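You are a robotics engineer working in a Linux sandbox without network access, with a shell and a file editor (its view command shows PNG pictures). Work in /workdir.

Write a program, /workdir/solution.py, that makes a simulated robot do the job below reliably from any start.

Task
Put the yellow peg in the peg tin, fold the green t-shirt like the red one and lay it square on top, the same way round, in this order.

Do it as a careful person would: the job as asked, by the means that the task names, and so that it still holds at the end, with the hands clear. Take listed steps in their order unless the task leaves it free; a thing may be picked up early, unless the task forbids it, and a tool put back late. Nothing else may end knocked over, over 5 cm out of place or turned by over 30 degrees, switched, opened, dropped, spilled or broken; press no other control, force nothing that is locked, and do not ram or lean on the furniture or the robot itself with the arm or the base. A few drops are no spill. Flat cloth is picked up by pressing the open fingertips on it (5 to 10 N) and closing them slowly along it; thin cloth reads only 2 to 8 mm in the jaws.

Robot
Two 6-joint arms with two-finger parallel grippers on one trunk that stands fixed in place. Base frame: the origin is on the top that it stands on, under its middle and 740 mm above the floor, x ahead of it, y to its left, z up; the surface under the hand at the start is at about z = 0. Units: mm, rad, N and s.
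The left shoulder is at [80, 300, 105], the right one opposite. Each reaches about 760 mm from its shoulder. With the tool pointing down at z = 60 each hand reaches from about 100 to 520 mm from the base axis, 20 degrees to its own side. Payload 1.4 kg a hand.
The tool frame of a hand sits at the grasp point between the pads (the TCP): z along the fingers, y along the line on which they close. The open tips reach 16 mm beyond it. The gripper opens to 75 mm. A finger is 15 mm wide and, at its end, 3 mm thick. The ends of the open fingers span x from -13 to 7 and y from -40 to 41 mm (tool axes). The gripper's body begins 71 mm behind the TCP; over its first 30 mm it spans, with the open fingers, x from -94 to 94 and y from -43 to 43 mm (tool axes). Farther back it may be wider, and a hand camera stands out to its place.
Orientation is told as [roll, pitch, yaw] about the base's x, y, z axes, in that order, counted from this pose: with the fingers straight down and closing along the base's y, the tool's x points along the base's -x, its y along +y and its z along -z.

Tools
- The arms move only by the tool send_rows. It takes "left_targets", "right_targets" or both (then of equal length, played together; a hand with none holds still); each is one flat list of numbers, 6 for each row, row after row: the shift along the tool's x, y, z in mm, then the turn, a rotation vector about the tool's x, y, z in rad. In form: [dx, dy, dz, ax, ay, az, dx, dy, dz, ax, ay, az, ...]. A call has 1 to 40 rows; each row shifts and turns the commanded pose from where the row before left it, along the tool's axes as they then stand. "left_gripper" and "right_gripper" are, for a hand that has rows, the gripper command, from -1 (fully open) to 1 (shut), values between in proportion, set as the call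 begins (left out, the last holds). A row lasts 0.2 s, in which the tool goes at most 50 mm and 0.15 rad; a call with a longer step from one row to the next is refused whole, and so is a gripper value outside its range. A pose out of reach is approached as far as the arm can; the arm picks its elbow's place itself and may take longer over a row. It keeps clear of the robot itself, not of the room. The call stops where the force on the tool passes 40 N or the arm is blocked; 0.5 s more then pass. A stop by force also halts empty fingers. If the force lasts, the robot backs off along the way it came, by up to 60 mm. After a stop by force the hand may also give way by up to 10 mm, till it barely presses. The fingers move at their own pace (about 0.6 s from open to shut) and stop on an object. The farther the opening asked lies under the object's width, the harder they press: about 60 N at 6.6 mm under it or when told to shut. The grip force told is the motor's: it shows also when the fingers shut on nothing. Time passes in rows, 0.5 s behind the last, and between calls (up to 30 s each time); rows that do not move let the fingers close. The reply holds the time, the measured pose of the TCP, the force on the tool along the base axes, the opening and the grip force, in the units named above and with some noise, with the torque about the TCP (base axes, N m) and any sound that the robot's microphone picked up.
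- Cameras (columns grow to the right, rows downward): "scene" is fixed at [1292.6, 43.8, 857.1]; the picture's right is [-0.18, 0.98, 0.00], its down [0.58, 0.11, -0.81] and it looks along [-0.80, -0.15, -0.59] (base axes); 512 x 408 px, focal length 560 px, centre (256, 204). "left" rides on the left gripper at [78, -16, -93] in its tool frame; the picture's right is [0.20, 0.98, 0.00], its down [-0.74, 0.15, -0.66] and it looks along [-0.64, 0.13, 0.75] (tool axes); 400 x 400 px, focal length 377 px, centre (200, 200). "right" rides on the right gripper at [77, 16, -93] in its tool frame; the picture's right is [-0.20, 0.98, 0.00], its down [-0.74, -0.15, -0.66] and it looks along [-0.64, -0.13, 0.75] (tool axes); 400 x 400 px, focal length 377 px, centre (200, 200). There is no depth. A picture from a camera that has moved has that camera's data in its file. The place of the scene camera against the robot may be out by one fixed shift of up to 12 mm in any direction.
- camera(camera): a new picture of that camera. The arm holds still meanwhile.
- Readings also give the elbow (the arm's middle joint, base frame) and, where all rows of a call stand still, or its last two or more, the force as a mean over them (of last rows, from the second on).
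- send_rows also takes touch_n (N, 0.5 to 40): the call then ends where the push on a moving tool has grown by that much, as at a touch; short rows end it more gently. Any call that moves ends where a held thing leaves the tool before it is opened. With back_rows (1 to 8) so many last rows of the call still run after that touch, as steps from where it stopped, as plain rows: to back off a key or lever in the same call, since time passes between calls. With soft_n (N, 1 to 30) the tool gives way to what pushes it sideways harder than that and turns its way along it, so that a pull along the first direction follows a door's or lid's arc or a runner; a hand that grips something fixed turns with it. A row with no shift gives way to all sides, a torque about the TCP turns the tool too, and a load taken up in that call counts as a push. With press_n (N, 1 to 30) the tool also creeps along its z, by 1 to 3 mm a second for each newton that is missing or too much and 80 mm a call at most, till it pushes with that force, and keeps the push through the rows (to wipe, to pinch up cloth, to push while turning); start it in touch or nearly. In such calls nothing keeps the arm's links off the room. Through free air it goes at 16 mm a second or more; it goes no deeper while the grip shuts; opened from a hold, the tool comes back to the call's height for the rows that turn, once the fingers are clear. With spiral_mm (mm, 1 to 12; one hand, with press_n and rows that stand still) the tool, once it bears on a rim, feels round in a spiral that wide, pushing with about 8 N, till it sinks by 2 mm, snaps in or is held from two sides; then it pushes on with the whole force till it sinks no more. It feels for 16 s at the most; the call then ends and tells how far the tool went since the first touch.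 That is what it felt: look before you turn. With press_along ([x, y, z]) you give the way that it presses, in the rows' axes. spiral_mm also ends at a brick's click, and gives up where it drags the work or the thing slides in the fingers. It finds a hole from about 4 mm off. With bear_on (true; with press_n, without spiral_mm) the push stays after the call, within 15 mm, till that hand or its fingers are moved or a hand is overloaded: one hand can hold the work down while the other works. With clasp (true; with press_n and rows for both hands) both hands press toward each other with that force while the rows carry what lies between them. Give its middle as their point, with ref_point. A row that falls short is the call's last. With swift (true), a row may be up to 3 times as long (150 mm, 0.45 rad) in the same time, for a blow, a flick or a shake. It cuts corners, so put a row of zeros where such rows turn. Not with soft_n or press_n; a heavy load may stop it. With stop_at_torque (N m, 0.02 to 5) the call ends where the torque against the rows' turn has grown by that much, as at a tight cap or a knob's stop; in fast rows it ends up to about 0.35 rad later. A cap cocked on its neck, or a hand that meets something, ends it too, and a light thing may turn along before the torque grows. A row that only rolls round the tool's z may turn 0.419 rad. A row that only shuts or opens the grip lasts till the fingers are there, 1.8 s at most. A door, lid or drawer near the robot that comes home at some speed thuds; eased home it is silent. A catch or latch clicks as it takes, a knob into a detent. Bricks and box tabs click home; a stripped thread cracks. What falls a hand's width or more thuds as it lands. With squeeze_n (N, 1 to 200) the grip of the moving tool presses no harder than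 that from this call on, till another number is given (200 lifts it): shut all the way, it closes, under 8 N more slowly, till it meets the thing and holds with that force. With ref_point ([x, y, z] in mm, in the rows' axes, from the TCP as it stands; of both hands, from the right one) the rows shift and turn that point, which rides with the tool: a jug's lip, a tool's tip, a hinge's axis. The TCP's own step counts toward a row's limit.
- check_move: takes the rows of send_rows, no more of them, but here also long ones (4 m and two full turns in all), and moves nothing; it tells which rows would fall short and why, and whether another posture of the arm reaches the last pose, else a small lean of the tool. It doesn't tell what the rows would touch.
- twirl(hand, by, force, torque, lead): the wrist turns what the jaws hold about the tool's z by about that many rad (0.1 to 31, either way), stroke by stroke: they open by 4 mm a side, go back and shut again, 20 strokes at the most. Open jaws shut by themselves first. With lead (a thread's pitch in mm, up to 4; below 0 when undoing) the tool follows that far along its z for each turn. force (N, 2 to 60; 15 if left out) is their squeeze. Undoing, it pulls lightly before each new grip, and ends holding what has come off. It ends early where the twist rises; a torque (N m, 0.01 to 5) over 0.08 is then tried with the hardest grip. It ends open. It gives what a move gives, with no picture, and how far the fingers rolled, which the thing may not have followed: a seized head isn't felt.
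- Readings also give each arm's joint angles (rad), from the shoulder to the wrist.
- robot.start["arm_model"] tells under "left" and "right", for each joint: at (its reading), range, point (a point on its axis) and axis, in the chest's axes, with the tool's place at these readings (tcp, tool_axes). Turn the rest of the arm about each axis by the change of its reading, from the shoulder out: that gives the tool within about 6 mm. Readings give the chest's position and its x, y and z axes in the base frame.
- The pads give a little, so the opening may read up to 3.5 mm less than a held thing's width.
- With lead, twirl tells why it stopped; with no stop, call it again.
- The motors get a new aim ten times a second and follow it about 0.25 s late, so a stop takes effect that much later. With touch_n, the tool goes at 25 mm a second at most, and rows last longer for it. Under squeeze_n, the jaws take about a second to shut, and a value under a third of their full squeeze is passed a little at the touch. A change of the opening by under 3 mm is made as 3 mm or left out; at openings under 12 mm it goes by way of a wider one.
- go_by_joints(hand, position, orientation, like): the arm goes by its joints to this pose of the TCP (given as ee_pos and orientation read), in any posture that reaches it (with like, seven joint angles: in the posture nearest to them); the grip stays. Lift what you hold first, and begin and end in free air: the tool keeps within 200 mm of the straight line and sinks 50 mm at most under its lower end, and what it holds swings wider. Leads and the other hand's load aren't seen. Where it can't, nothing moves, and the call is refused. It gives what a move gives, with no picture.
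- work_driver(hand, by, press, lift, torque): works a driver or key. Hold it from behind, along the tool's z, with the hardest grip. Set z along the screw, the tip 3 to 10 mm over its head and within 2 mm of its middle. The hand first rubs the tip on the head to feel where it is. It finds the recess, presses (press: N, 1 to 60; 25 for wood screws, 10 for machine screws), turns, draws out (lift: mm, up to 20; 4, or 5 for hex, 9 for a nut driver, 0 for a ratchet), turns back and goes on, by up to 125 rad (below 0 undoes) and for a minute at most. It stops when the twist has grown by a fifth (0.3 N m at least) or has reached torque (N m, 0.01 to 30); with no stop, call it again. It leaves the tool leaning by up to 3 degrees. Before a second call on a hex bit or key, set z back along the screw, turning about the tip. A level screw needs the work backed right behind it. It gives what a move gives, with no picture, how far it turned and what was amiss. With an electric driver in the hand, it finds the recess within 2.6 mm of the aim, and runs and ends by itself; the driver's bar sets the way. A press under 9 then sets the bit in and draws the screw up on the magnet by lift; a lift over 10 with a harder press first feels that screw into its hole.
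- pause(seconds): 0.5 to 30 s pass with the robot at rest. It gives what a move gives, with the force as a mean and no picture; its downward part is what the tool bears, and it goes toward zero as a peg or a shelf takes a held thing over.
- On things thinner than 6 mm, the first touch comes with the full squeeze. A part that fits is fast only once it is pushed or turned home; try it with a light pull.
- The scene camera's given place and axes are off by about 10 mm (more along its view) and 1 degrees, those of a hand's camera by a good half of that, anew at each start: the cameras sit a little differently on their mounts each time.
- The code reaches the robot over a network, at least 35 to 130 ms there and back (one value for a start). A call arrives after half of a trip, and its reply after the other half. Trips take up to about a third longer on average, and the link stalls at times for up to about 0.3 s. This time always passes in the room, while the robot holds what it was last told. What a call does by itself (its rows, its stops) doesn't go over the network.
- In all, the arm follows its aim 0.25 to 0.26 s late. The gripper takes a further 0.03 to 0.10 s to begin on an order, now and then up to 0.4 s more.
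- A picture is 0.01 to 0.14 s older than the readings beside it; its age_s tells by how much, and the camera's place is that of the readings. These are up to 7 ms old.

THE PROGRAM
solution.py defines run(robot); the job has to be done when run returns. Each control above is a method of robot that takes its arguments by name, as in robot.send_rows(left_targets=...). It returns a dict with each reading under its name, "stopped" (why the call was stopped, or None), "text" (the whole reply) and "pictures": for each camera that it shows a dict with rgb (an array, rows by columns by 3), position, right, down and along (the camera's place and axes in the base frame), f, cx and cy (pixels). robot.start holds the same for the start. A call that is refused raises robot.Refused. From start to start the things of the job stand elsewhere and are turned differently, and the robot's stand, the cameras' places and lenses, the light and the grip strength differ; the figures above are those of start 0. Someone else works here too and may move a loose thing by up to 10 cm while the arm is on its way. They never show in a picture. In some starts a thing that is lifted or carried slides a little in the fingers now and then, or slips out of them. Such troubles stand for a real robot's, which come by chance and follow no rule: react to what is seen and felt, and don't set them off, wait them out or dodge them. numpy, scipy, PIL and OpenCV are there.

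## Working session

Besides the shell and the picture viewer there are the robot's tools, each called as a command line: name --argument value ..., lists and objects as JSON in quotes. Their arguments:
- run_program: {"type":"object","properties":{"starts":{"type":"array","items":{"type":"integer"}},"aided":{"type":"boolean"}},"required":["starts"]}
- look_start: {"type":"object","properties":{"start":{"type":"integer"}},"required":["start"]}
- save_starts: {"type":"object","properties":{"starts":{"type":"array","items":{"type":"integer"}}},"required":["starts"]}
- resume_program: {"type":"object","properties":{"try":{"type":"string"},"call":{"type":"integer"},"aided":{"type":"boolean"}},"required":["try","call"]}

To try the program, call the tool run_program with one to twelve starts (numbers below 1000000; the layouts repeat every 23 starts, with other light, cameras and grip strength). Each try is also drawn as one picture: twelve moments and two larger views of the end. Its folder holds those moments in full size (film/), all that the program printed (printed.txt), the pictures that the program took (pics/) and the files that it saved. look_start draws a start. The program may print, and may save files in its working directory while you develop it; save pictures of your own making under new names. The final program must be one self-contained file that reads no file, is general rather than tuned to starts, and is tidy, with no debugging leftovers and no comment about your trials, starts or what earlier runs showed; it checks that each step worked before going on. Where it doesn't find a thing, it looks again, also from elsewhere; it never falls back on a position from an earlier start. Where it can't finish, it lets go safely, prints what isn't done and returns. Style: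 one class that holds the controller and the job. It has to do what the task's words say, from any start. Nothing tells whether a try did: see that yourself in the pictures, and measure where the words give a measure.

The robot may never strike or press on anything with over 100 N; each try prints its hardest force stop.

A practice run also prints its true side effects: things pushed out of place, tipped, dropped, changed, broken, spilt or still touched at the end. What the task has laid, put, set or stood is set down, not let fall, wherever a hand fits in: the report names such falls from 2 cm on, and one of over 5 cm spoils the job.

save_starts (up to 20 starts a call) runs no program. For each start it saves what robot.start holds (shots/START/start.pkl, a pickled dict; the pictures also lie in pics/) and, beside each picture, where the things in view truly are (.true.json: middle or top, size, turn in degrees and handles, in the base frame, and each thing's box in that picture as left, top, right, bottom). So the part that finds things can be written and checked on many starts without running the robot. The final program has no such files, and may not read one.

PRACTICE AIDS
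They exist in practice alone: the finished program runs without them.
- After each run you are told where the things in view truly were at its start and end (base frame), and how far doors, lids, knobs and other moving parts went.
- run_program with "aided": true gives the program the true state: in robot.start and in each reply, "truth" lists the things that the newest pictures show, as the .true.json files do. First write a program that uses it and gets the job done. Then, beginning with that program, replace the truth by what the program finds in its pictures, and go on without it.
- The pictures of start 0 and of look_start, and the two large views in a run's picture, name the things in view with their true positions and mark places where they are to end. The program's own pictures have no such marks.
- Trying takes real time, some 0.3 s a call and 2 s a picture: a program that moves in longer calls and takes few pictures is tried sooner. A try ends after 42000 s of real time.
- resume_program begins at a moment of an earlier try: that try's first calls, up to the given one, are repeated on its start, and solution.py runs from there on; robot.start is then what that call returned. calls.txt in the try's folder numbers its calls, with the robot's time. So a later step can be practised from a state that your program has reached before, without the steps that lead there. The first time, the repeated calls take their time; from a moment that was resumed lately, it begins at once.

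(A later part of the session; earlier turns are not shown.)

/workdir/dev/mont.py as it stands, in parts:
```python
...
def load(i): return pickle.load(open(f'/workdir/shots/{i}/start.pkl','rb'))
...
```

View /workdir/view/scene_a.png

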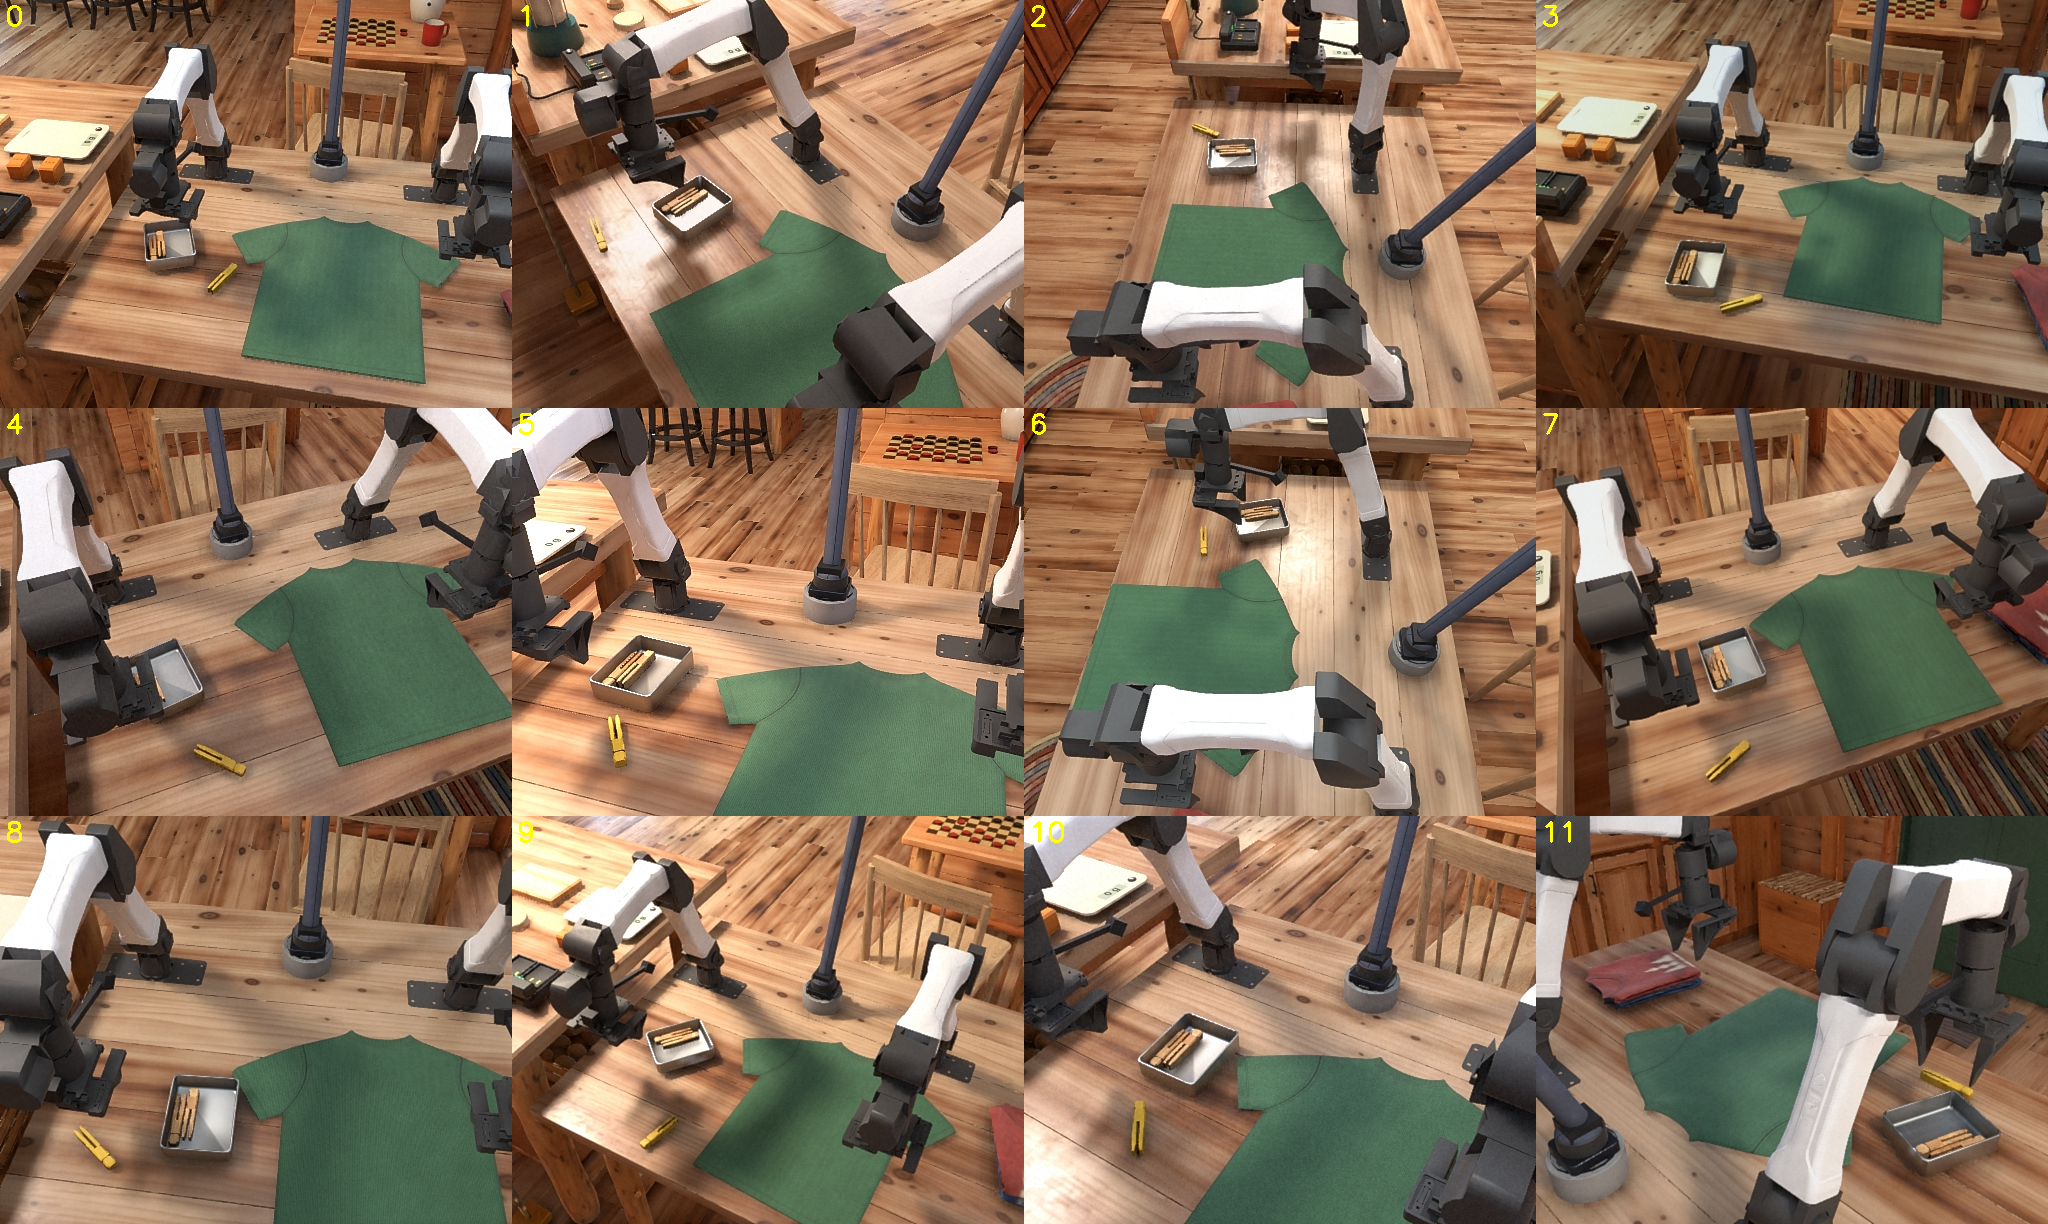

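View /workdir/view/scene_b.png

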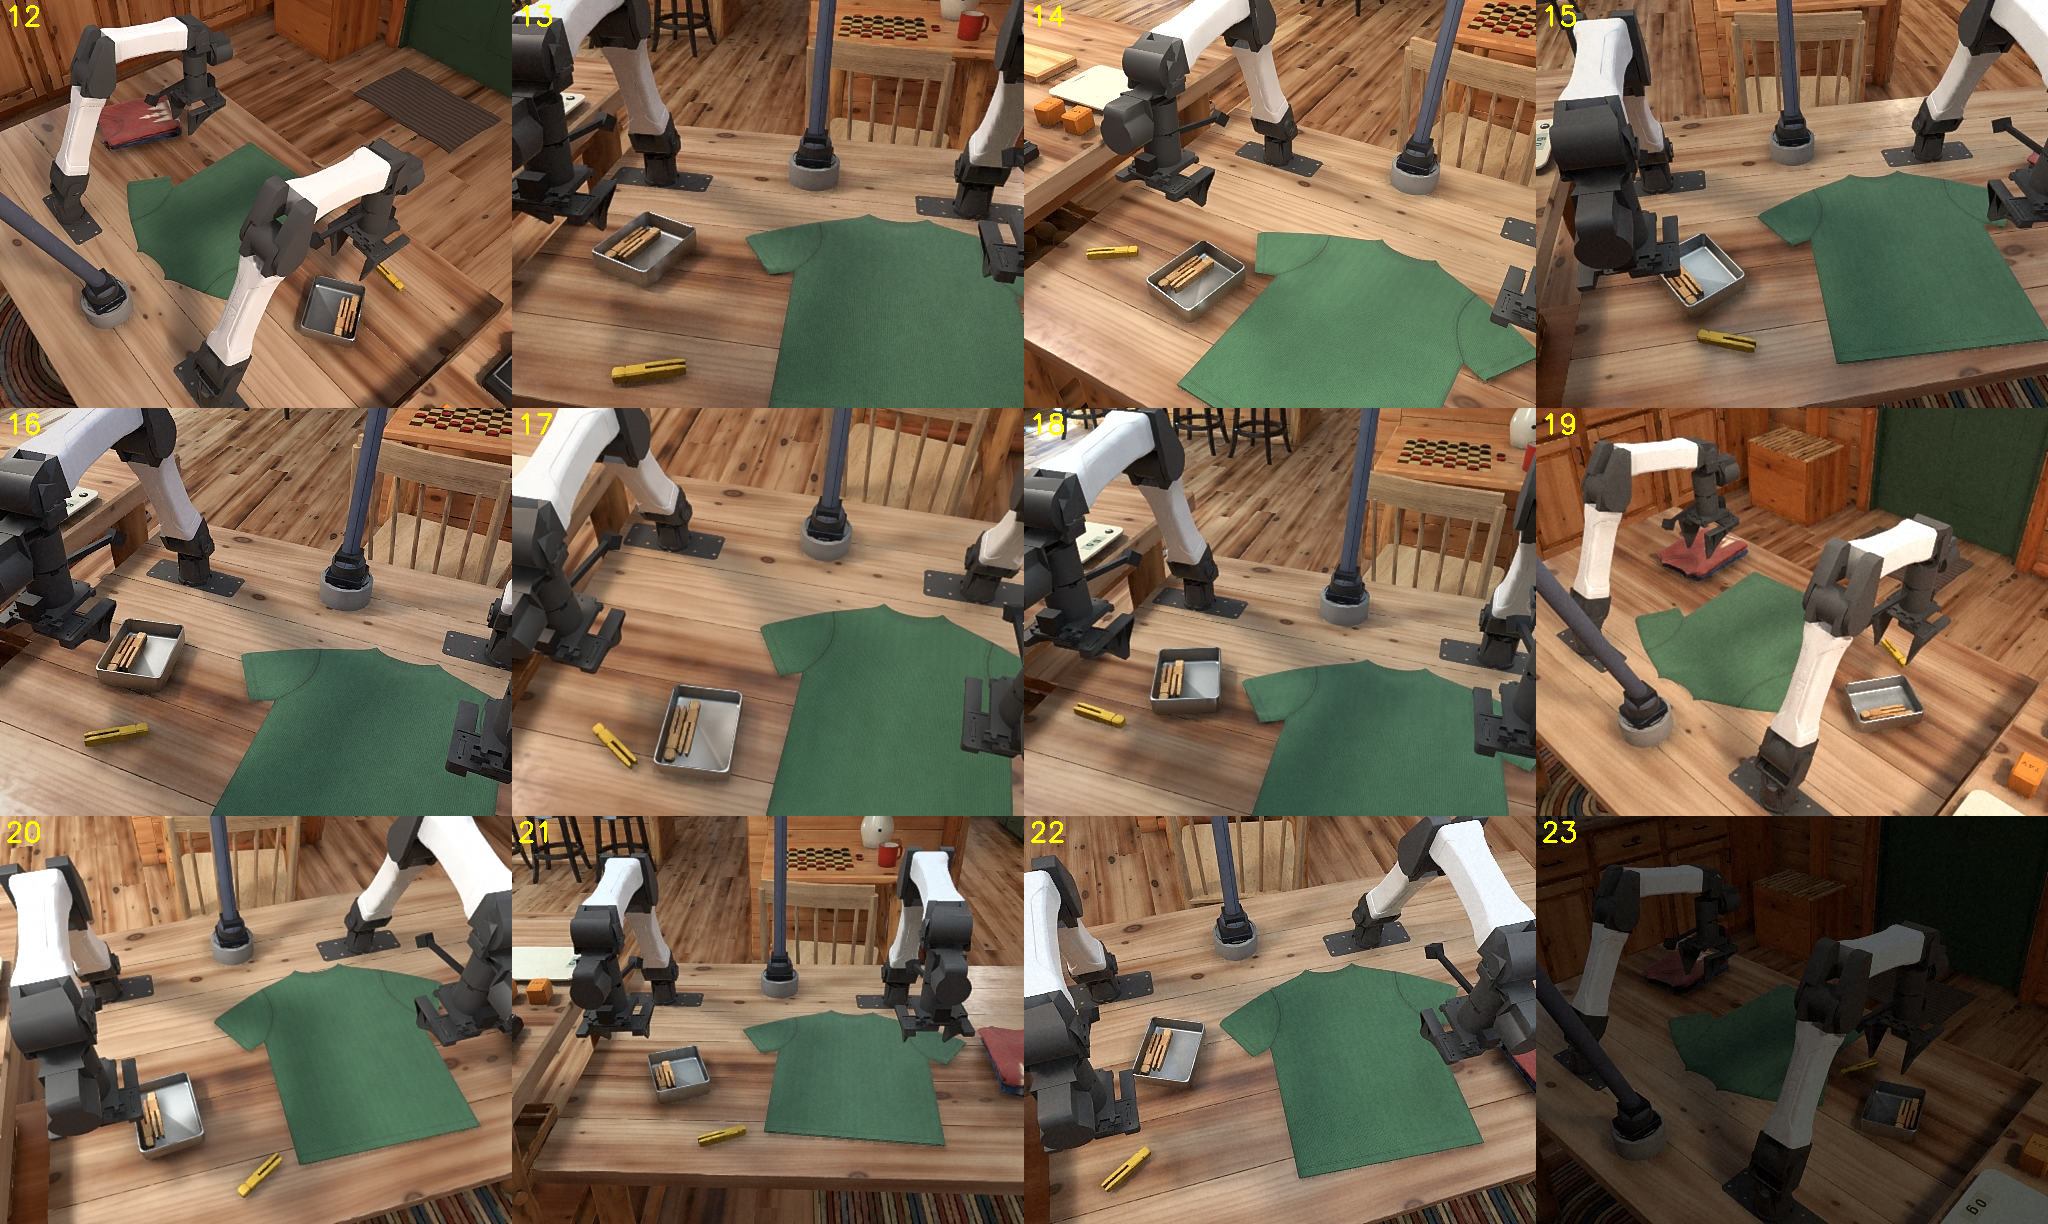

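```bash
cd /workdir; cat > dev/lay.py <<'E'
import json,pickle,numpy as np
for i in range(0,26):
    T={}
    for c in ('scene','left','right'):
        for t in json.load(open(f'shots/{i}/pics/000_{c}.true.json'))['things']:
            T[(t['name'],str(t.get('centre')))]=t
    s=pickle.load(open(f'shots/{i}/start.pkl','rb'))
    print('==',i,'cam',s['pictures']['scene']['position'],'L',s['left_ee_pos'],'R',s['right_ee_pos'])
    o=[]
    for (n,_),t in T.items():
        if n=='green t-shirt': print('  G',[[int(v) for v in c[:2]] for c in t['own_corners']],t['neck'][:2])
        elif n in('yellow peg','peg tin') or 'folded' in n: print('  ',n,t['centre'],t['size'],t['yaw'])
        elif n not in ('dolly peg','camp tin'): o.append(n+str([int(v) for v in t.get('centre',t.get('top'))]))
    print('    ',*o)
E
python3 dev/lay.py
```

```text
== 0 cam [1292.6   43.8  857.1] L [398.0, 295.6, 111.3] R [397.3, -295.4, 124.4]
   yellow peg [463.0, -185.0, 8.0] [90.0, 16.0, 16.0] -22.0
  G [[650, 227], [650, -106], [304, -192], [304, 312]] [216.0, 60.0]
   peg tin [386.0, -327.0, 18.0] [110.0, 135.0, 35.0] 112.0
   folded red t-shirt [502.0, 479.0, 31.0] [189.0, 229.0, 21.0] 98.0
   folded blue t-shirt [500.0, 482.0, 10.0] [189.0, 229.0, 21.0] 96.0
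     lamp battery[320, -620, 141] battery charger[490, -680, 150] lamp battery[320, -700, 141] kitchen scale[170, -680, 129]
== 1 cam [660.5 443.4 815.7] L [396.7, 295.7, 121.3] R [396.5, -295.5, 124.8]
   yellow peg [559.0, -326.0, 8.0] [90.0, 16.0, 16.0] -97.0
  G [[566, 228], [552, -105], [203, -176], [224, 328]] [125.0, 80.0]
   peg tin [369.0, -279.0, 18.0] [110.0, 135.0, 35.0] 101.0
   folded red t-shirt [439.0, 394.0, 31.0] [189.0, 229.0, 21.0] 89.0
   folded blue t-shirt [440.0, 404.0, 10.0] [189.0, 229.0, 21.0] 86.0
     lamp battery[220, -620, 141] battery charger[390, -680, 150] battery charger power button[432, -728, 183]
== 2 cam [268.5 469.  817.1] L [398.5, 295.4, 120.4] R [187.5, -530.3, 123.7]
   yellow peg [523.0, -414.0, 8.0] [90.0, 16.0, 16.0] -25.0
  G [[569, 192], [568, -141], [221, -225], [223, 280]] [134.0, 28.0]
   folded red t-shirt [320.0, 418.0, 31.0] [189.0, 229.0, 21.0] 96.0
   folded blue t-shirt [318.0, 422.0, 10.0] [189.0, 229.0, 21.0] 94.0
   peg tin [428.0, -303.0, 18.0] [110.0, 135.0, 35.0] 96.0
     lamp battery[270, -670, 141] kitchen scale[120, -730, 129] lamp battery[270, -750, 141] battery charger[440, -730, 150]
== 3 cam [1283.1   50.5  944.3] L [398.3, 295.3, 120.7] R [396.8, -295.7, 124.0]
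   yellow peg [563.0, -205.0, 8.0] [90.0, 16.0, 16.0] -58.0
  G [[532, 208], [523, -125], [174, -201], [189, 303]] [93.0, 54.0]
   peg tin [492.0, -324.0, 18.0] [110.0, 135.0, 35.0] 95.0
   folded red t-shirt [444.0, 461.0, 31.0] [189.0, 229.0, 21.0] 104.0
   folded blue t-shirt [442.0, 463.0, 10.0] [189.0, 229.0, 21.0] 102.0
     lamp battery[270, -620, 141] battery charger[440, -680, 150] lamp battery[270, -700, 141]
== 4 cam [ 819.9 -199.4  727.3] L [396.2, 295.9, 121.0] R [396.6, -295.6, 124.3]
   yellow peg [503.0, -175.0, 8.0] [90.0, 16.0, 16.0] -135.0
  G [[599, 336], [577, 3], [226, -60], [259, 444]] [155.0, 197.0]
   peg tin [326.0, -231.0, 18.0] [110.0, 135.0, 35.0] 99.0
    
== 5 cam [910.1 166.8 567. ] L [397.3, 295.5, 122.0] R [395.7, -295.7, 125.2]
   yellow peg [425.0, -208.0, 8.0] [90.0, 16.0, 16.0] -144.0
  G [[599, 295], [596, -38], [249, -120], [254, 385]] [163.0, 133.0]
   peg tin [286.0, -239.0, 18.0] [110.0, 135.0, 35.0] 84.0
     kitchen scale tare button[65, -494, 139] kitchen scale[120, -580, 129]
== 6 cam [266.  440.6 845.7] L [396.6, 295.7, 121.3] R [395.6, -295.7, 124.4]
   yellow peg [498.0, -290.0, 8.0] [90.0, 16.0, 16.0] -80.0
  G [[690, 187], [695, -146], [350, -237], [342, 267]] [258.0, 14.0]
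   peg tin [359.0, -364.0, 18.0] [110.0, 135.0, 35.0] 106.0
   folded red t-shirt [366.0, 442.0, 31.0] [189.0, 229.0, 21.0] 70.0
   folded blue t-shirt [371.0, 447.0, 10.0] [189.0, 229.0, 21.0] 68.0
    
== 7 cam [ 839.6 -207.7  755.9] L [396.6, 296.0, 120.3] R [398.1, -295.3, 123.9]
   yellow peg [523.0, -215.0, 8.0] [90.0, 16.0, 16.0] -65.0
  G [[585, 315], [574, -18], [225, -92], [241, 412]] [145.0, 163.0]
   peg tin [326.0, -161.0, 18.0] [110.0, 135.0, 35.0] 94.0
   folded red t-shirt [422.0, 504.0, 31.0] [189.0, 229.0, 21.0] 102.0
   folded blue t-shirt [419.0, 506.0, 10.0] [189.0, 229.0, 21.0] 100.0
     kitchen scale tare button[15, -494, 139] kitchen scale[70, -580, 129]
== 8 cam [840.   18.2 805.2] L [392.2, 295.9, 122.4] R [397.5, -295.1, 124.1]
   yellow peg [462.0, -295.0, 8.0] [90.0, 16.0, 16.0] -125.0
  G [[612, 329], [623, -4], [279, -101], [263, 403]] [183.0, 148.0]
   peg tin [391.0, -140.0, 18.0] [110.0, 135.0, 35.0] 93.0
   folded red t-shirt [495.0, 546.0, 31.0] [189.0, 229.0, 21.0] 92.0
   folded blue t-shirt [495.0, 554.0, 10.0] [189.0, 229.0, 21.0] 89.0
     kitchen scale[120, -580, 129]
== 9 cam [1014.9  373.9  976.5] L [394.9, 295.5, 120.8] R [396.4, -295.7, 124.4]
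   yellow peg [523.0, -134.0, 8.0] [90.0, 16.0, 16.0] 166.0
  G [[568, 295], [552, -37], [202, -106], [227, 398]] [126.0, 150.0]
   peg tin [307.0, -227.0, 18.0] [110.0, 135.0, 35.0] 50.0
   folded red t-shirt [226.0, 561.0, 31.0] [189.0, 229.0, 21.0] 107.0
   folded blue t-shirt [224.0, 564.0, 10.0] [189.0, 229.0, 21.0] 104.0
     battery charger[390, -580, 150] lamp battery[220, -600, 141] kitchen scale[70, -580, 129]
== 10 cam [786.  273.1 666.8] L [396.2, 295.7, 120.8] R [396.7, -295.3, 124.4]
   yellow peg [453.0, -163.0, 8.0] [90.0, 16.0, 16.0] 39.0
  G [[579, 319], [593, -14], [251, -114], [230, 390]] [152.0, 134.0]
   peg tin [302.0, -185.0, 18.0] [110.0, 135.0, 35.0] 91.0
   folded blue t-shirt [478.0, 576.0, 10.0] [189.0, 229.0, 21.0] 101.0
     lamp battery[270, -520, 141] kitchen scale tare button[65, -494, 139] kitchen scale[120, -580, 129]
== 11 cam [-204.3 -570.5  578.9] L [395.3, 295.9, 121.4] R [396.6, -295.1, 124.0]
   yellow peg [503.0, -252.0, 8.0] [90.0, 16.0, 16.0] 91.0
  G [[566, 201], [586, -131], [246, -238], [214, 265]] [143.0, 8.0]
   peg tin [385.0, -307.0, 18.0] [110.0, 135.0, 35.0] 68.0
   folded red t-shirt [362.0, 424.0, 31.0] [189.0, 229.0, 21.0] 81.0
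   folded blue t-shirt [365.0, 438.0, 10.0] [189.0, 229.0, 21.0] 79.0
    
== 12 cam [-162.2 -716.9 1021.9] L [397.5, 295.6, 118.0] R [396.9, -294.8, 124.2]
   yellow peg [511.0, -317.0, 8.0] [90.0, 16.0, 16.0] 84.0
  G [[566, 235], [586, -97], [246, -204], [215, 299]] [142.0, 42.0]
   peg tin [351.0, -311.0, 18.0] [110.0, 135.0, 35.0] 124.0
   folded red t-shirt [362.0, 487.0, 31.0] [189.0, 229.0, 21.0] 71.0
   folded blue t-shirt [367.0, 493.0, 10.0] [189.0, 229.0, 21.0] 69.0
     lamp battery[270, -620, 141] battery charger[440, -680, 150]
== 13 cam [990.7  80.6 547.5] L [397.2, 295.6, 124.2] R [395.4, -295.4, 125.5]
   yellow peg [542.0, -146.0, 8.0] [90.0, 16.0, 16.0] 111.0
  G [[559, 342], [566, 9], [221, -84], [211, 421]] [128.0, 167.0]
   peg tin [308.0, -237.0, 18.0] [110.0, 135.0, 35.0] 71.0
     kitchen scale tare button[15, -494, 139] kitchen scale[70, -580, 129]
== 14 cam [981.7 228.  692.2] L [396.8, 295.8, 127.5] R [398.4, -296.0, 127.8]
   yellow peg [489.0, -406.0, 8.0] [90.0, 16.0, 16.0] -56.0
  G [[677, 196], [653, -137], [301, -197], [338, 307]] [232.0, 61.0]
   peg tin [478.0, -224.0, 18.0] [110.0, 135.0, 35.0] 78.0
   folded red t-shirt [431.0, 445.0, 31.0] [189.0, 229.0, 21.0] 115.0
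   folded blue t-shirt [429.0, 455.0, 10.0] [189.0, 229.0, 21.0] 113.0
     lamp battery[320, -620, 141] battery charger[490, -680, 150] lamp battery[320, -700, 141] kitchen scale[170, -680, 129]
== 15 cam [ 918.2 -160.7  639.7] L [397.2, 295.6, 114.6] R [398.0, -295.4, 128.9]
   yellow peg [482.0, -188.0, 8.0] [90.0, 16.0, 16.0] 67.0
  G [[567, 299], [547, -34], [197, -99], [226, 405]] [123.0, 158.0]
   peg tin [347.0, -225.0, 18.0] [110.0, 135.0, 35.0] 119.0
   folded red t-shirt [231.0, 582.0, 31.0] [189.0, 229.0, 21.0] 101.0
     kitchen scale tare button[15, -494, 139] kitchen scale[70, -580, 129]
== 16 cam [880.4 200.1 658.2] L [395.5, 295.5, 120.9] R [396.3, -295.7, 124.2]
   yellow peg [473.0, -204.0, 8.0] [90.0, 16.0, 16.0] -53.0
  G [[578, 313], [577, -20], [230, -105], [232, 400]] [143.0, 148.0]
   peg tin [317.0, -258.0, 18.0] [110.0, 135.0, 35.0] 102.0
   folded blue t-shirt [450.0, 543.0, 10.0] [189.0, 229.0, 21.0] 115.0
     kitchen scale tare button[65, -544, 139] kitchen scale[120, -630, 129]
== 17 cam [861.6  59.9 787.3] L [397.5, 296.0, 112.0] R [397.6, -295.3, 123.9]
   yellow peg [515.0, -236.0, 8.0] [90.0, 16.0, 16.0] 60.0
  G [[591, 340], [582, 7], [233, -70], [247, 434]] [152.0, 184.0]
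   peg tin [469.0, -116.0, 18.0] [110.0, 135.0, 35.0] 96.0
     kitchen scale[120, -580, 129]
== 18 cam [929.3 151.  618.7] L [396.6, 295.5, 129.1] R [393.4, -295.6, 125.4]
   yellow peg [427.0, -303.0, 8.0] [90.0, 16.0, 16.0] -94.0
  G [[573, 328], [598, -4], [262, -114], [221, 388]] [153.0, 129.0]
   peg tin [312.0, -202.0, 18.0] [110.0, 135.0, 35.0] 112.0
   folded red t-shirt [449.0, 556.0, 31.0] [189.0, 229.0, 21.0] 60.0
   folded blue t-shirt [456.0, 558.0, 10.0] [189.0, 229.0, 21.0] 57.0
     kitchen scale tare button[65, -494, 139] kitchen scale[120, -580, 129]
== 19 cam [-371.4 -710.9  852.3] L [394.8, 295.5, 121.7] R [396.3, -295.2, 124.5]
   yellow peg [509.0, -238.0, 8.0] [90.0, 16.0, 16.0] 66.0
  G [[538, 246], [565, -85], [227, -199], [186, 304]] [119.0, 45.0]
   peg tin [352.0, -314.0, 18.0] [110.0, 135.0, 35.0] 55.0
   folded red t-shirt [486.0, 396.0, 31.0] [189.0, 229.0, 21.0] 94.0
   folded blue t-shirt [484.0, 403.0, 10.0] [189.0, 229.0, 21.0] 91.0
     lamp battery[270, -620, 141]
== 20 cam [ 825.  -151.5  758. ] L [396.5, 295.7, 120.8] R [397.3, -295.6, 124.0]
   yellow peg [550.0, -78.0, 8.0] [90.0, 16.0, 16.0] 119.0
  G [[563, 323], [549, -10], [199, -81], [221, 423]] [122.0, 175.0]
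   peg tin [404.0, -212.0, 18.0] [110.0, 135.0, 35.0] 94.0
     kitchen scale[120, -580, 129]
== 21 cam [1318.6   31.5  747.8] L [394.0, 295.6, 124.4] R [397.2, -295.5, 124.2]
   yellow peg [565.0, -92.0, 8.0] [90.0, 16.0, 16.0] -67.0
  G [[573, 315], [547, -17], [195, -75], [234, 428]] [127.0, 183.0]
   peg tin [395.0, -203.0, 18.0] [110.0, 135.0, 35.0] 111.0
   folded red t-shirt [323.0, 544.0, 31.0] [189.0, 229.0, 21.0] 89.0
   folded blue t-shirt [324.0, 554.0, 10.0] [189.0, 229.0, 21.0] 86.0
     lamp battery[270, -520, 141] battery charger[440, -580, 150] lamp battery[270, -600, 141] kitchen scale[120, -580, 129]
== 22 cam [ 789.5 -127.1  828.8] L [398.2, 294.9, 113.8] R [394.0, -295.6, 125.8]
   yellow peg [464.0, -291.0, 8.0] [90.0, 16.0, 16.0] -58.0
  G [[582, 315], [555, -17], [203, -75], [244, 428]] [136.0, 184.0]
   peg tin [262.0, -186.0, 18.0] [110.0, 135.0, 35.0] 66.0
   folded red t-shirt [467.0, 524.0, 31.0] [189.0, 229.0, 21.0] 98.0
   folded blue t-shirt [465.0, 528.0, 10.0] [189.0, 229.0, 21.0] 95.0
    
== 23 cam [-393.8 -763.9  793.6] L [397.9, 295.5, 111.3] R [396.8, -295.5, 124.4]
   yellow peg [463.0, -185.0, 8.0] [90.0, 16.0, 16.0] -22.0
  G [[650, 227], [650, -106], [304, -192], [304, 312]] [216.0, 60.0]
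   peg tin [386.0, -327.0, 18.0] [110.0, 135.0, 35.0] 112.0
   folded red t-shirt [502.0, 479.0, 31.0] [189.0, 229.0, 21.0] 98.0
   folded blue t-shirt [500.0, 482.0, 10.0] [189.0, 229.0, 21.0] 96.0
     lamp battery[320, -620, 141] kitchen scale[170, -680, 129]
== 24 cam [ 197.  -553.5  858.6] L [396.6, 295.4, 121.2] R [396.5, -295.5, 124.7]
   yellow peg [559.0, -326.0, 8.0] [90.0, 16.0, 16.0] -97.0
  G [[566, 228], [552, -105], [203, -176], [224, 328]] [125.0, 80.0]
   peg tin [369.0, -279.0, 18.0] [110.0, 135.0, 35.0] 101.0
   folded red t-shirt [439.0, 394.0, 31.0] [189.0, 229.0, 21.0] 89.0
   folded blue t-shirt [440.0, 404.0, 10.0] [189.0, 229.0, 21.0] 86.0
    
== 25 cam [ 967.7 -251.2  788.8] L [398.6, 295.4, 120.3] R [187.7, -530.2, 123.7]
   yellow peg [523.0, -414.0, 8.0] [90.0, 16.0, 16.0] -25.0
  G [[569, 192], [568, -141], [221, -225], [223, 280]] [134.0, 28.0]
   folded red t-shirt [320.0, 418.0, 31.0] [189.0, 229.0, 21.0] 96.0
   folded blue t-shirt [318.0, 422.0, 10.0] [189.0, 229.0, 21.0] 94.0
   peg tin [428.0, -303.0, 18.0] [110.0, 135.0, 35.0] 96.0
     kitchen scale[120, -730, 129]
```

```bash
cd /workdir; cat > dev/m2.py <<'E'
import pickle,numpy as np,cv2,sys
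def load(i): return pickle.load(open(f'/workdir/shots/{i}/start.pkl','rb'))
ims=[]
for i in range(23,40):
    im=load(i)['pictures']['scene']['rgb'][:,:,::-1].copy()
    im=cv2.resize(im,(320,255),interpolation=cv2.INTER_AREA)
    cv2.putText(im,str(i),(5,25),0,0.9,(0,255,255),2); ims.append(im)
ims.append(ims[0]*0)
cv2.imwrite(f'/workdir/view/scene_c.png',np.vstack([np.hstack(ims[k:k+6]) for k in range(0,18,6)]))
cr=[]
for i,b in ((11,(20,110,180,210)),(12,(70,75,230,175)),(19,(90,95,250,195))):
    im=load(i)['pictures']['scene']['rgb'][:,:,::-1]
    cr.append(cv2.resize(im[b[1]:b[3],b[0]:b[2]],None,fx=3,fy=3,interpolation=cv2.INTER_CUBIC))
cv2.imwrite('/workdir/view/pile.png',np.hstack(cr))
E
python3 dev/m2.py
```

```text
(no output)
```

View /workdir/view/pile.png

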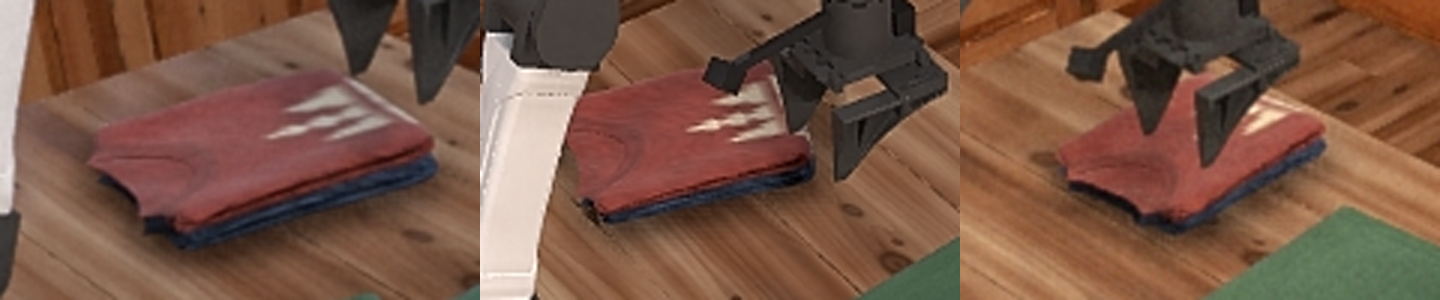

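View /workdir/view/scene_c.png

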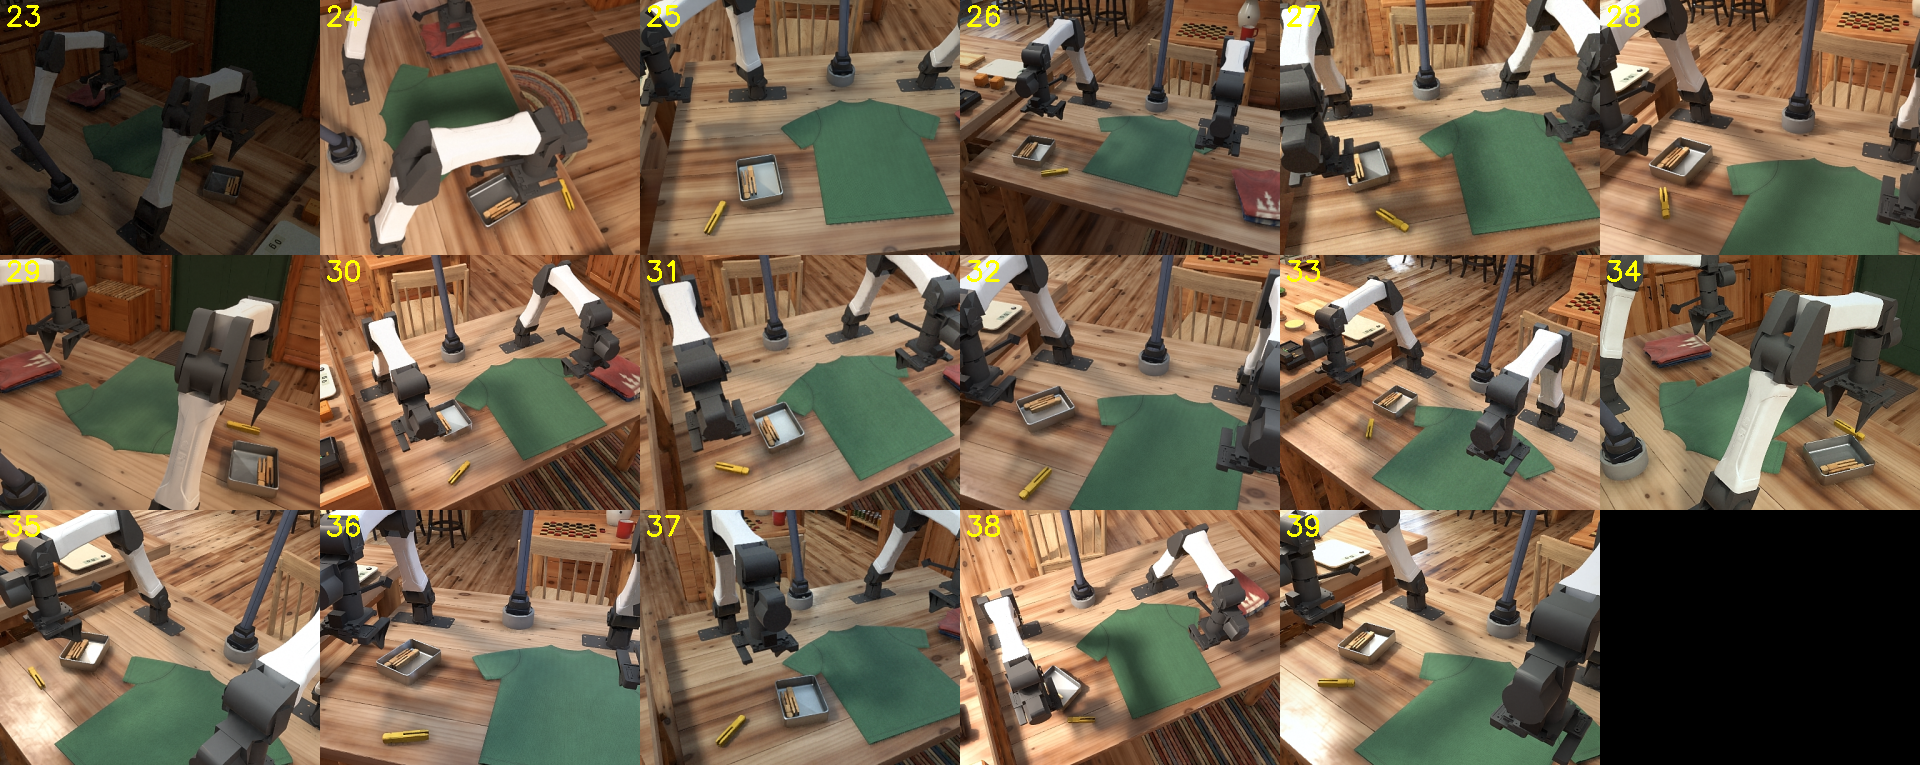

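```bash
cd /workdir; cat > dev/kin.py <<'E'
import numpy as np,pickle
from scipy.spatial.transform import Rotation as Rot
R0=np.diag([-1.,1,-1])
def rpy(o): return Rot.from_euler('xyz',o).as_matrix()@R0
def rotm(a,t):
    x,y,z=a; K=np.array([[0,-z,y],[z,0,-x],[-y,x,0]])
    return np.eye(3)+np.sin(t)*K+(1-np.cos(t))*K@K
class Kin:
    def __init__(s,start,side):
        m=start['arm_model'][side]; J=[0,1,3,4,5,6]
        c=np.array(start['chest position'])
        s.at=np.array(m['at'])[J]; s.rng=np.array(m['range'])[J]
        s.pt=np.array(m['point'])[J]+c; a=np.array(m['axis'])[J]; s.ax=a/np.linalg.norm(a,axis=1)[:,None]
        s.tcp=np.array(m['tcp'])+c; s.R=Rot.from_matrix(np.array(m['tool_axes']).T).as_matrix()
    def fk(s,q,full=False):
        R=np.eye(3);t=np.zeros(3);P=[];A=[]
        for i in range(6):
            P.append(R@s.pt[i]+t);A.append(R@s.ax[i])
            r=rotm(s.ax[i],q[i]-s.at[i]); t=t+R@(s.pt[i]-r@s.pt[i]); R=R@r
        if full: return R@s.tcp+t,R@s.R,np.array(P),np.array(A)
        return R@s.tcp+t,R@s.R
    def ik(s,p,R,q=None,margin=0.03,n=60):
        q=s.at.copy() if q is None else q.copy()
        for _ in range(n):
            pp,RR,P,A=s.fk(q,True)
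            e=np.r_[p-pp,200*Rot.from_matrix(R@RR.T).as_rotvec()]
            if np.linalg.norm(e)<0.3: break
            Jm=np.vstack([np.cross(A,pp-P).T,200*A.T])
            d=np.linalg.solve(Jm.T@Jm+100*np.eye(6),Jm.T@e); d*=min(1,0.4/np.abs(d).max())
            q=np.clip(q+d,s.rng[:,0]+margin,s.rng[:,1]-margin)
        return q,np.linalg.norm(e)
if __name__=='__main__':
    st=pickle.load(open('/workdir/shots/0/start.pkl','rb'))
    k=Kin(st,'left')
    for pitch in (20,0,-15,-30,-45,-60,-90):
        print('pitch',pitch)
        for z in (10,60,120,200,280,360,450):
            ok=[r for r in range(0,800,10) if k.ik(np.array([60+r,300,z]),rpy([0,np.radians(pitch),0]))[1]<1]
            print('  z',z,(ok[0],ok[-1],len(ok)*10) if ok else None)
E
python3 dev/kin.py
```

```text
pitch 20
  z 10 (0, 350, 360)
  z 60 (0, 300, 310)
  z 120 None
  z 200 None
  z 280 None
  z 360 None
  z 450 None
pitch 0
  z 10 (0, 460, 470)
  z 60 (10, 440, 440)
  z 120 (70, 380, 320)
  z 200 None
  z 280 None
  z 360 None
  z 450 None
pitch -15
  z 10 (10, 530, 530)
  z 60 (20, 510, 500)
  z 120 (60, 480, 430)
  z 200 (140, 390, 260)
  z 280 None
  z 360 None
  z 450 None
pitch -30
  z 10 (70, 600, 540)
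  z 60 (40, 580, 550)
  z 120 (50, 550, 510)
  z 200 (90, 500, 420)
  z 280 (190, 390, 210)
  z 360 None
  z 450 None
pitch -45
  z 10 (140, 660, 530)
  z 60 (110, 650, 550)
  z 120 (50, 620, 580)
  z 200 (60, 580, 530)
  z 280 (100, 510, 420)
  z 360 (220, 390, 180)
  z 450 None
pitch -60
  z 10 (280, 710, 440)
  z 60 (180, 710, 540)
  z 120 (140, 690, 560)
  z 200 (30, 650, 630)
  z 280 (50, 600, 560)
  z 360 (100, 510, 420)
  z 450 None
pitch -90
  z 10 (520, 770, 260)
  z 60 (450, 770, 330)
  z 120 (340, 770, 440)
  z 200 (220, 750, 540)
  z 280 (150, 720, 580)
  z 360 (0, 680, 690)
  z 450 (0, 600, 610)
```

```bash
cd /workdir; cat > solution.py <<'E'
import os,sys,time,numpy as np
def run(robot):
    print(os.getcwd(), os.listdir('.'), os.path.exists('/workdir/dev/kin.py'), sys.version, os.cpu_count())
    print([a for a in dir(robot) if not a.startswith('_')])
    def show(r): print(r['time'],r['stopped'],r['left_ee_pos'],r['left_orientation'],r['left_contact_force'],r['left_finger_gap'])
    t=time.time()
    r=robot.send_rows(left_targets=[0]*6*2); print(r['text']); print(list(r['pictures'])); print('wall',time.time()-t)
    for k in range(2):
        show(robot.send_rows(left_targets=[0]*6*2))
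    t=time.time()
    show(robot.send_rows(left_targets=[20,0,0,0,0,0]*5)); print('wall',time.time()-t)
    show(robot.send_rows(left_targets=[0]*6*2))
    show(robot.send_rows(left_targets=[0,-20,0,0,0,0]*5))
    show(robot.send_rows(left_targets=[0]*6*2))
    for k in range(5): show(robot.send_rows(left_targets=[0,2,0,0,0,0]))
    for k in range(5): show(robot.send_rows(left_targets=[0,0,2,0,0,0]))
    show(robot.send_rows(left_targets=[0,0,-10,0,0,0,0,-10,0,0,0,0]))
    show(robot.send_rows(left_targets=[0,20,0,0,0,0]*5))
    show(robot.send_rows(left_targets=[-20,0,0,0,0,0]*5))
    print(robot.check_move(left_targets=[-300,0,0,0,0,0])['text'])
    t=time.time()
    r=robot.camera(camera='left'); print(r['text']); print('wall',time.time()-t)
    show(robot.send_rows(left_targets=[20,-30,0,0,0,0]*5))
    r=robot.send_rows(left_targets=[0,0,10,0,0,0]*14,touch_n=5); print(r['text'])
    show(robot.send_rows(left_targets=[0]*6*2))
    r=robot.send_rows(left_targets=[0]*6*5,press_n=7); print(r['text'])
    robot.camera(camera='left')
    for g in (-0.6,-0.2,0.2,0.6,1.0):
        r=robot.send_rows(left_targets=[0]*6*2,press_n=7,left_gripper=g); show(r)
    print(r['text'])
    robot.camera(camera='left')
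    t=time.time()
    show(robot.send_rows(left_targets=[0,0,-10,0,0,0]*5)); print('wall',time.time()-t)
    robot.camera(camera='left');robot.camera(camera='scene')
    show(robot.send_rows(left_targets=[0,0,-10,0,0,0]*7))
    robot.camera(camera='left');robot.camera(camera='scene')
E
```

```text
(no output)
```

run_program --starts '[3]' --aided true

```text
start 3: the program ran to its end; ended at 43 s after 39 calls; force stops 0; side effects: camp tee is still touched; picture: runs/003_start3/film.png
truly, at the start (base frame, mm): yellow peg middle [563.0, -205.0, 8.0], turned -58.0 degrees; camp tin top [492.0, -324.0, 4.0], turned 95.0 degrees; green t-shirt middle [296.0, 48.0, 2.0], its own corners (two of the hem, then the upper outer ends) [[532.0, 208.0, 2.0], [523.0, -125.0, 2.0], [174.0, -201.0, 3.0], [189.0, 303.0, 2.0]], the middle of its top edge [93.0, 54.0, 2.0], 100% lying open; dolly peg middle [487.0, -343.0, 12.0], turned 5.0 degrees; peg tin middle [492.0, -324.0, 18.0], turned 95.0 degrees; dolly peg middle [501.0, -361.0, 12.0], turned -175.0 degrees; folded red t-shirt middle [444.0, 461.0, 31.0], turned 104.0 degrees; folded blue t-shirt middle [442.0, 463.0, 10.0], turned 102.0 degrees; lamp battery middle [270.0, -620.0, 141.0], turned 94.0 degrees; battery charger middle [440.0, -680.0, 150.0], turned -90.0 degrees; lamp battery middle [270.0, -700.0, 141.0], turned 97.0 degrees
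truly, at the end (base frame, mm): yellow peg middle [563.0, -205.0, 8.0], turned -58.0 degrees; camp tin top [492.0, -324.0, 4.0], turned 95.0 degrees; green t-shirt middle [300.0, 83.0, 28.0], its own corners (two of the hem, then the upper outer ends) [[434.0, 249.0, 2.0], [491.0, -65.0, 2.0], [184.0, -137.0, 2.0], [318.0, 251.0, 1.0]], the middle of its top edge [127.0, 123.0, 2.0], 73% lying open; dolly peg middle [487.0, -343.0, 12.0], turned 5.0 degrees; peg tin middle [492.0, -324.0, 18.0], turned 95.0 degrees; dolly peg middle [501.0, -361.0, 12.0], turned -175.0 degrees; lamp battery middle [270.0, -620.0, 141.0], turned 94.0 degrees; folded red t-shirt middle [444.0, 461.0, 31.0], turned 104.0 degrees; folded blue t-shirt middle [442.0, 463.0, 10.0], turned 102.0 degrees; battery charger middle [440.0, -680.0, 150.0], turned -90.0 degrees; lamp battery middle [270.0, -700.0, 141.0], turned 97.0 degrees
left hand): the force on the tool changed by as much as was asked; the commanded pose now lies on the row's line, as far along as the tool got
29.0 None [300.3, 141.8, 19.4] [-0.019, -0.002, -0.002] [-0.7, -0.2, 0.7] 74.9
time: 30.6
left_ee_pos: [300.8, 141.1, 17.7]
left_orientation: [-0.019, -0.005, -0.002]
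left_contact_force: [0.9, 0.4, 7.9]
left_mean force: [0.78, -0.13, 5.37]
left_ft_torque: [0.07, 0.09, -0.04]
left_finger_gap: 74.9
left_gripper_force: 0.2
left_joint angles: [0.501, 0.274, 0.0, 1.948, 0.906, 1.555, 0.499]
left_elbow: [140.0, 256.0, 358.9]
right_ee_pos: [396.8, -295.3, 124.0]
right_orientation: [0.007, 0.017, 0.0]
right_contact_force: [0.5, -1.3, 0.0]
right_mean force: [0.06, -0.07, -0.08]
right_ft_torque: [0.03, 0.01, 0.04]
right_finger_gap: 74.9
right_gripper_force: 0.0
right_joint angles: [0.009, 0.443, 0.0, 1.286, 1.428, 1.564, 0.009]
right_elbow: [193.0, -299.1, 342.8]
left joints allow a turn about the tool's z of: [2.618, -1.571]
chest position: [0.2, -0.0, 105.0]
chest axes: [[1.0, 0.0, 0.0001], [0.0, 1.0, 0.0], [-0.0001, 0.0, 1.0]]
32.3 None [300.8, 141.1, 17.5] [-0.019, -0.005, -0.002] [0.8, 0.0, 9.1] 58.2
33.8 None [300.7, 141.0, 17.5] [-0.019, -0.005, -0.002] [-0.1, -0.2, 9.4] 44.8
35.7 None [300.7, 141.0, 17.5] [-0.019, -0.005, -0.002] [1.2, 0.0, 8.1] 30.1
37.1 None [300.7, 140.8, 17.5] [-0.019, -0.005, -0.002] [1.0, 0.6, 10.0] 15.0
38.5 None [300.7, 140.9, 17.5] [-0.019, -0.005, -0.002] [0.5, 0.1, 8.6] 4.8
time: 38.5
left_ee_pos: [300.7, 140.9, 17.5]
left_orientation: [-0.019, -0.005, -0.002]
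left_contact_force: [0.5, 0.1, 8.6]
left_mean force: [0.76, 0.57, 9.64]
left_ft_torque: [-0.04, 0.0, 0.05]
left_finger_gap: 4.8
left_gripper_force: 36.3
left_joint angles: [0.501, 0.274, 0.0, 1.948, 0.906, 1.555, 0.501]
left_elbow: [140.0, 256.0, 358.9]
right_ee_pos: [396.8, -295.3, 124.0]
right_orientation: [0.007, 0.017, 0.0]
right_contact_force: [0.7, -0.4, 0.1]
right_mean force: [0.1, 0.15, 0.26]
right_ft_torque: [0.01, -0.02, -0.01]
right_finger_gap: 74.9
right_gripper_force: 0.0
right_joint angles: [0.009, 0.443, 0.0, 1.286, 1.428, 1.564, 0.009]
right_elbow: [193.0, -299.1, 342.8]
left joints allow a turn about the tool's z of: [2.618, -1.571]
chest position: [0.2, -0.0, 105.0]
chest axes: [[1.0, 0.0, 0.0001], [0.0, 1.0, 0.0001], [-0.0001, -0.0001, 1.0]]
40.2 None [297.3, 143.2, 45.7] [-0.009, 0.02, -0.002] [0.7, -0.5, -3.2] 4.5
wall 47.34668231010437
42.5 None [299.3, 142.5, 116.9] [-0.007, 0.021, -0.002] [-0.5, 0.5, -2.6] 4.5
```

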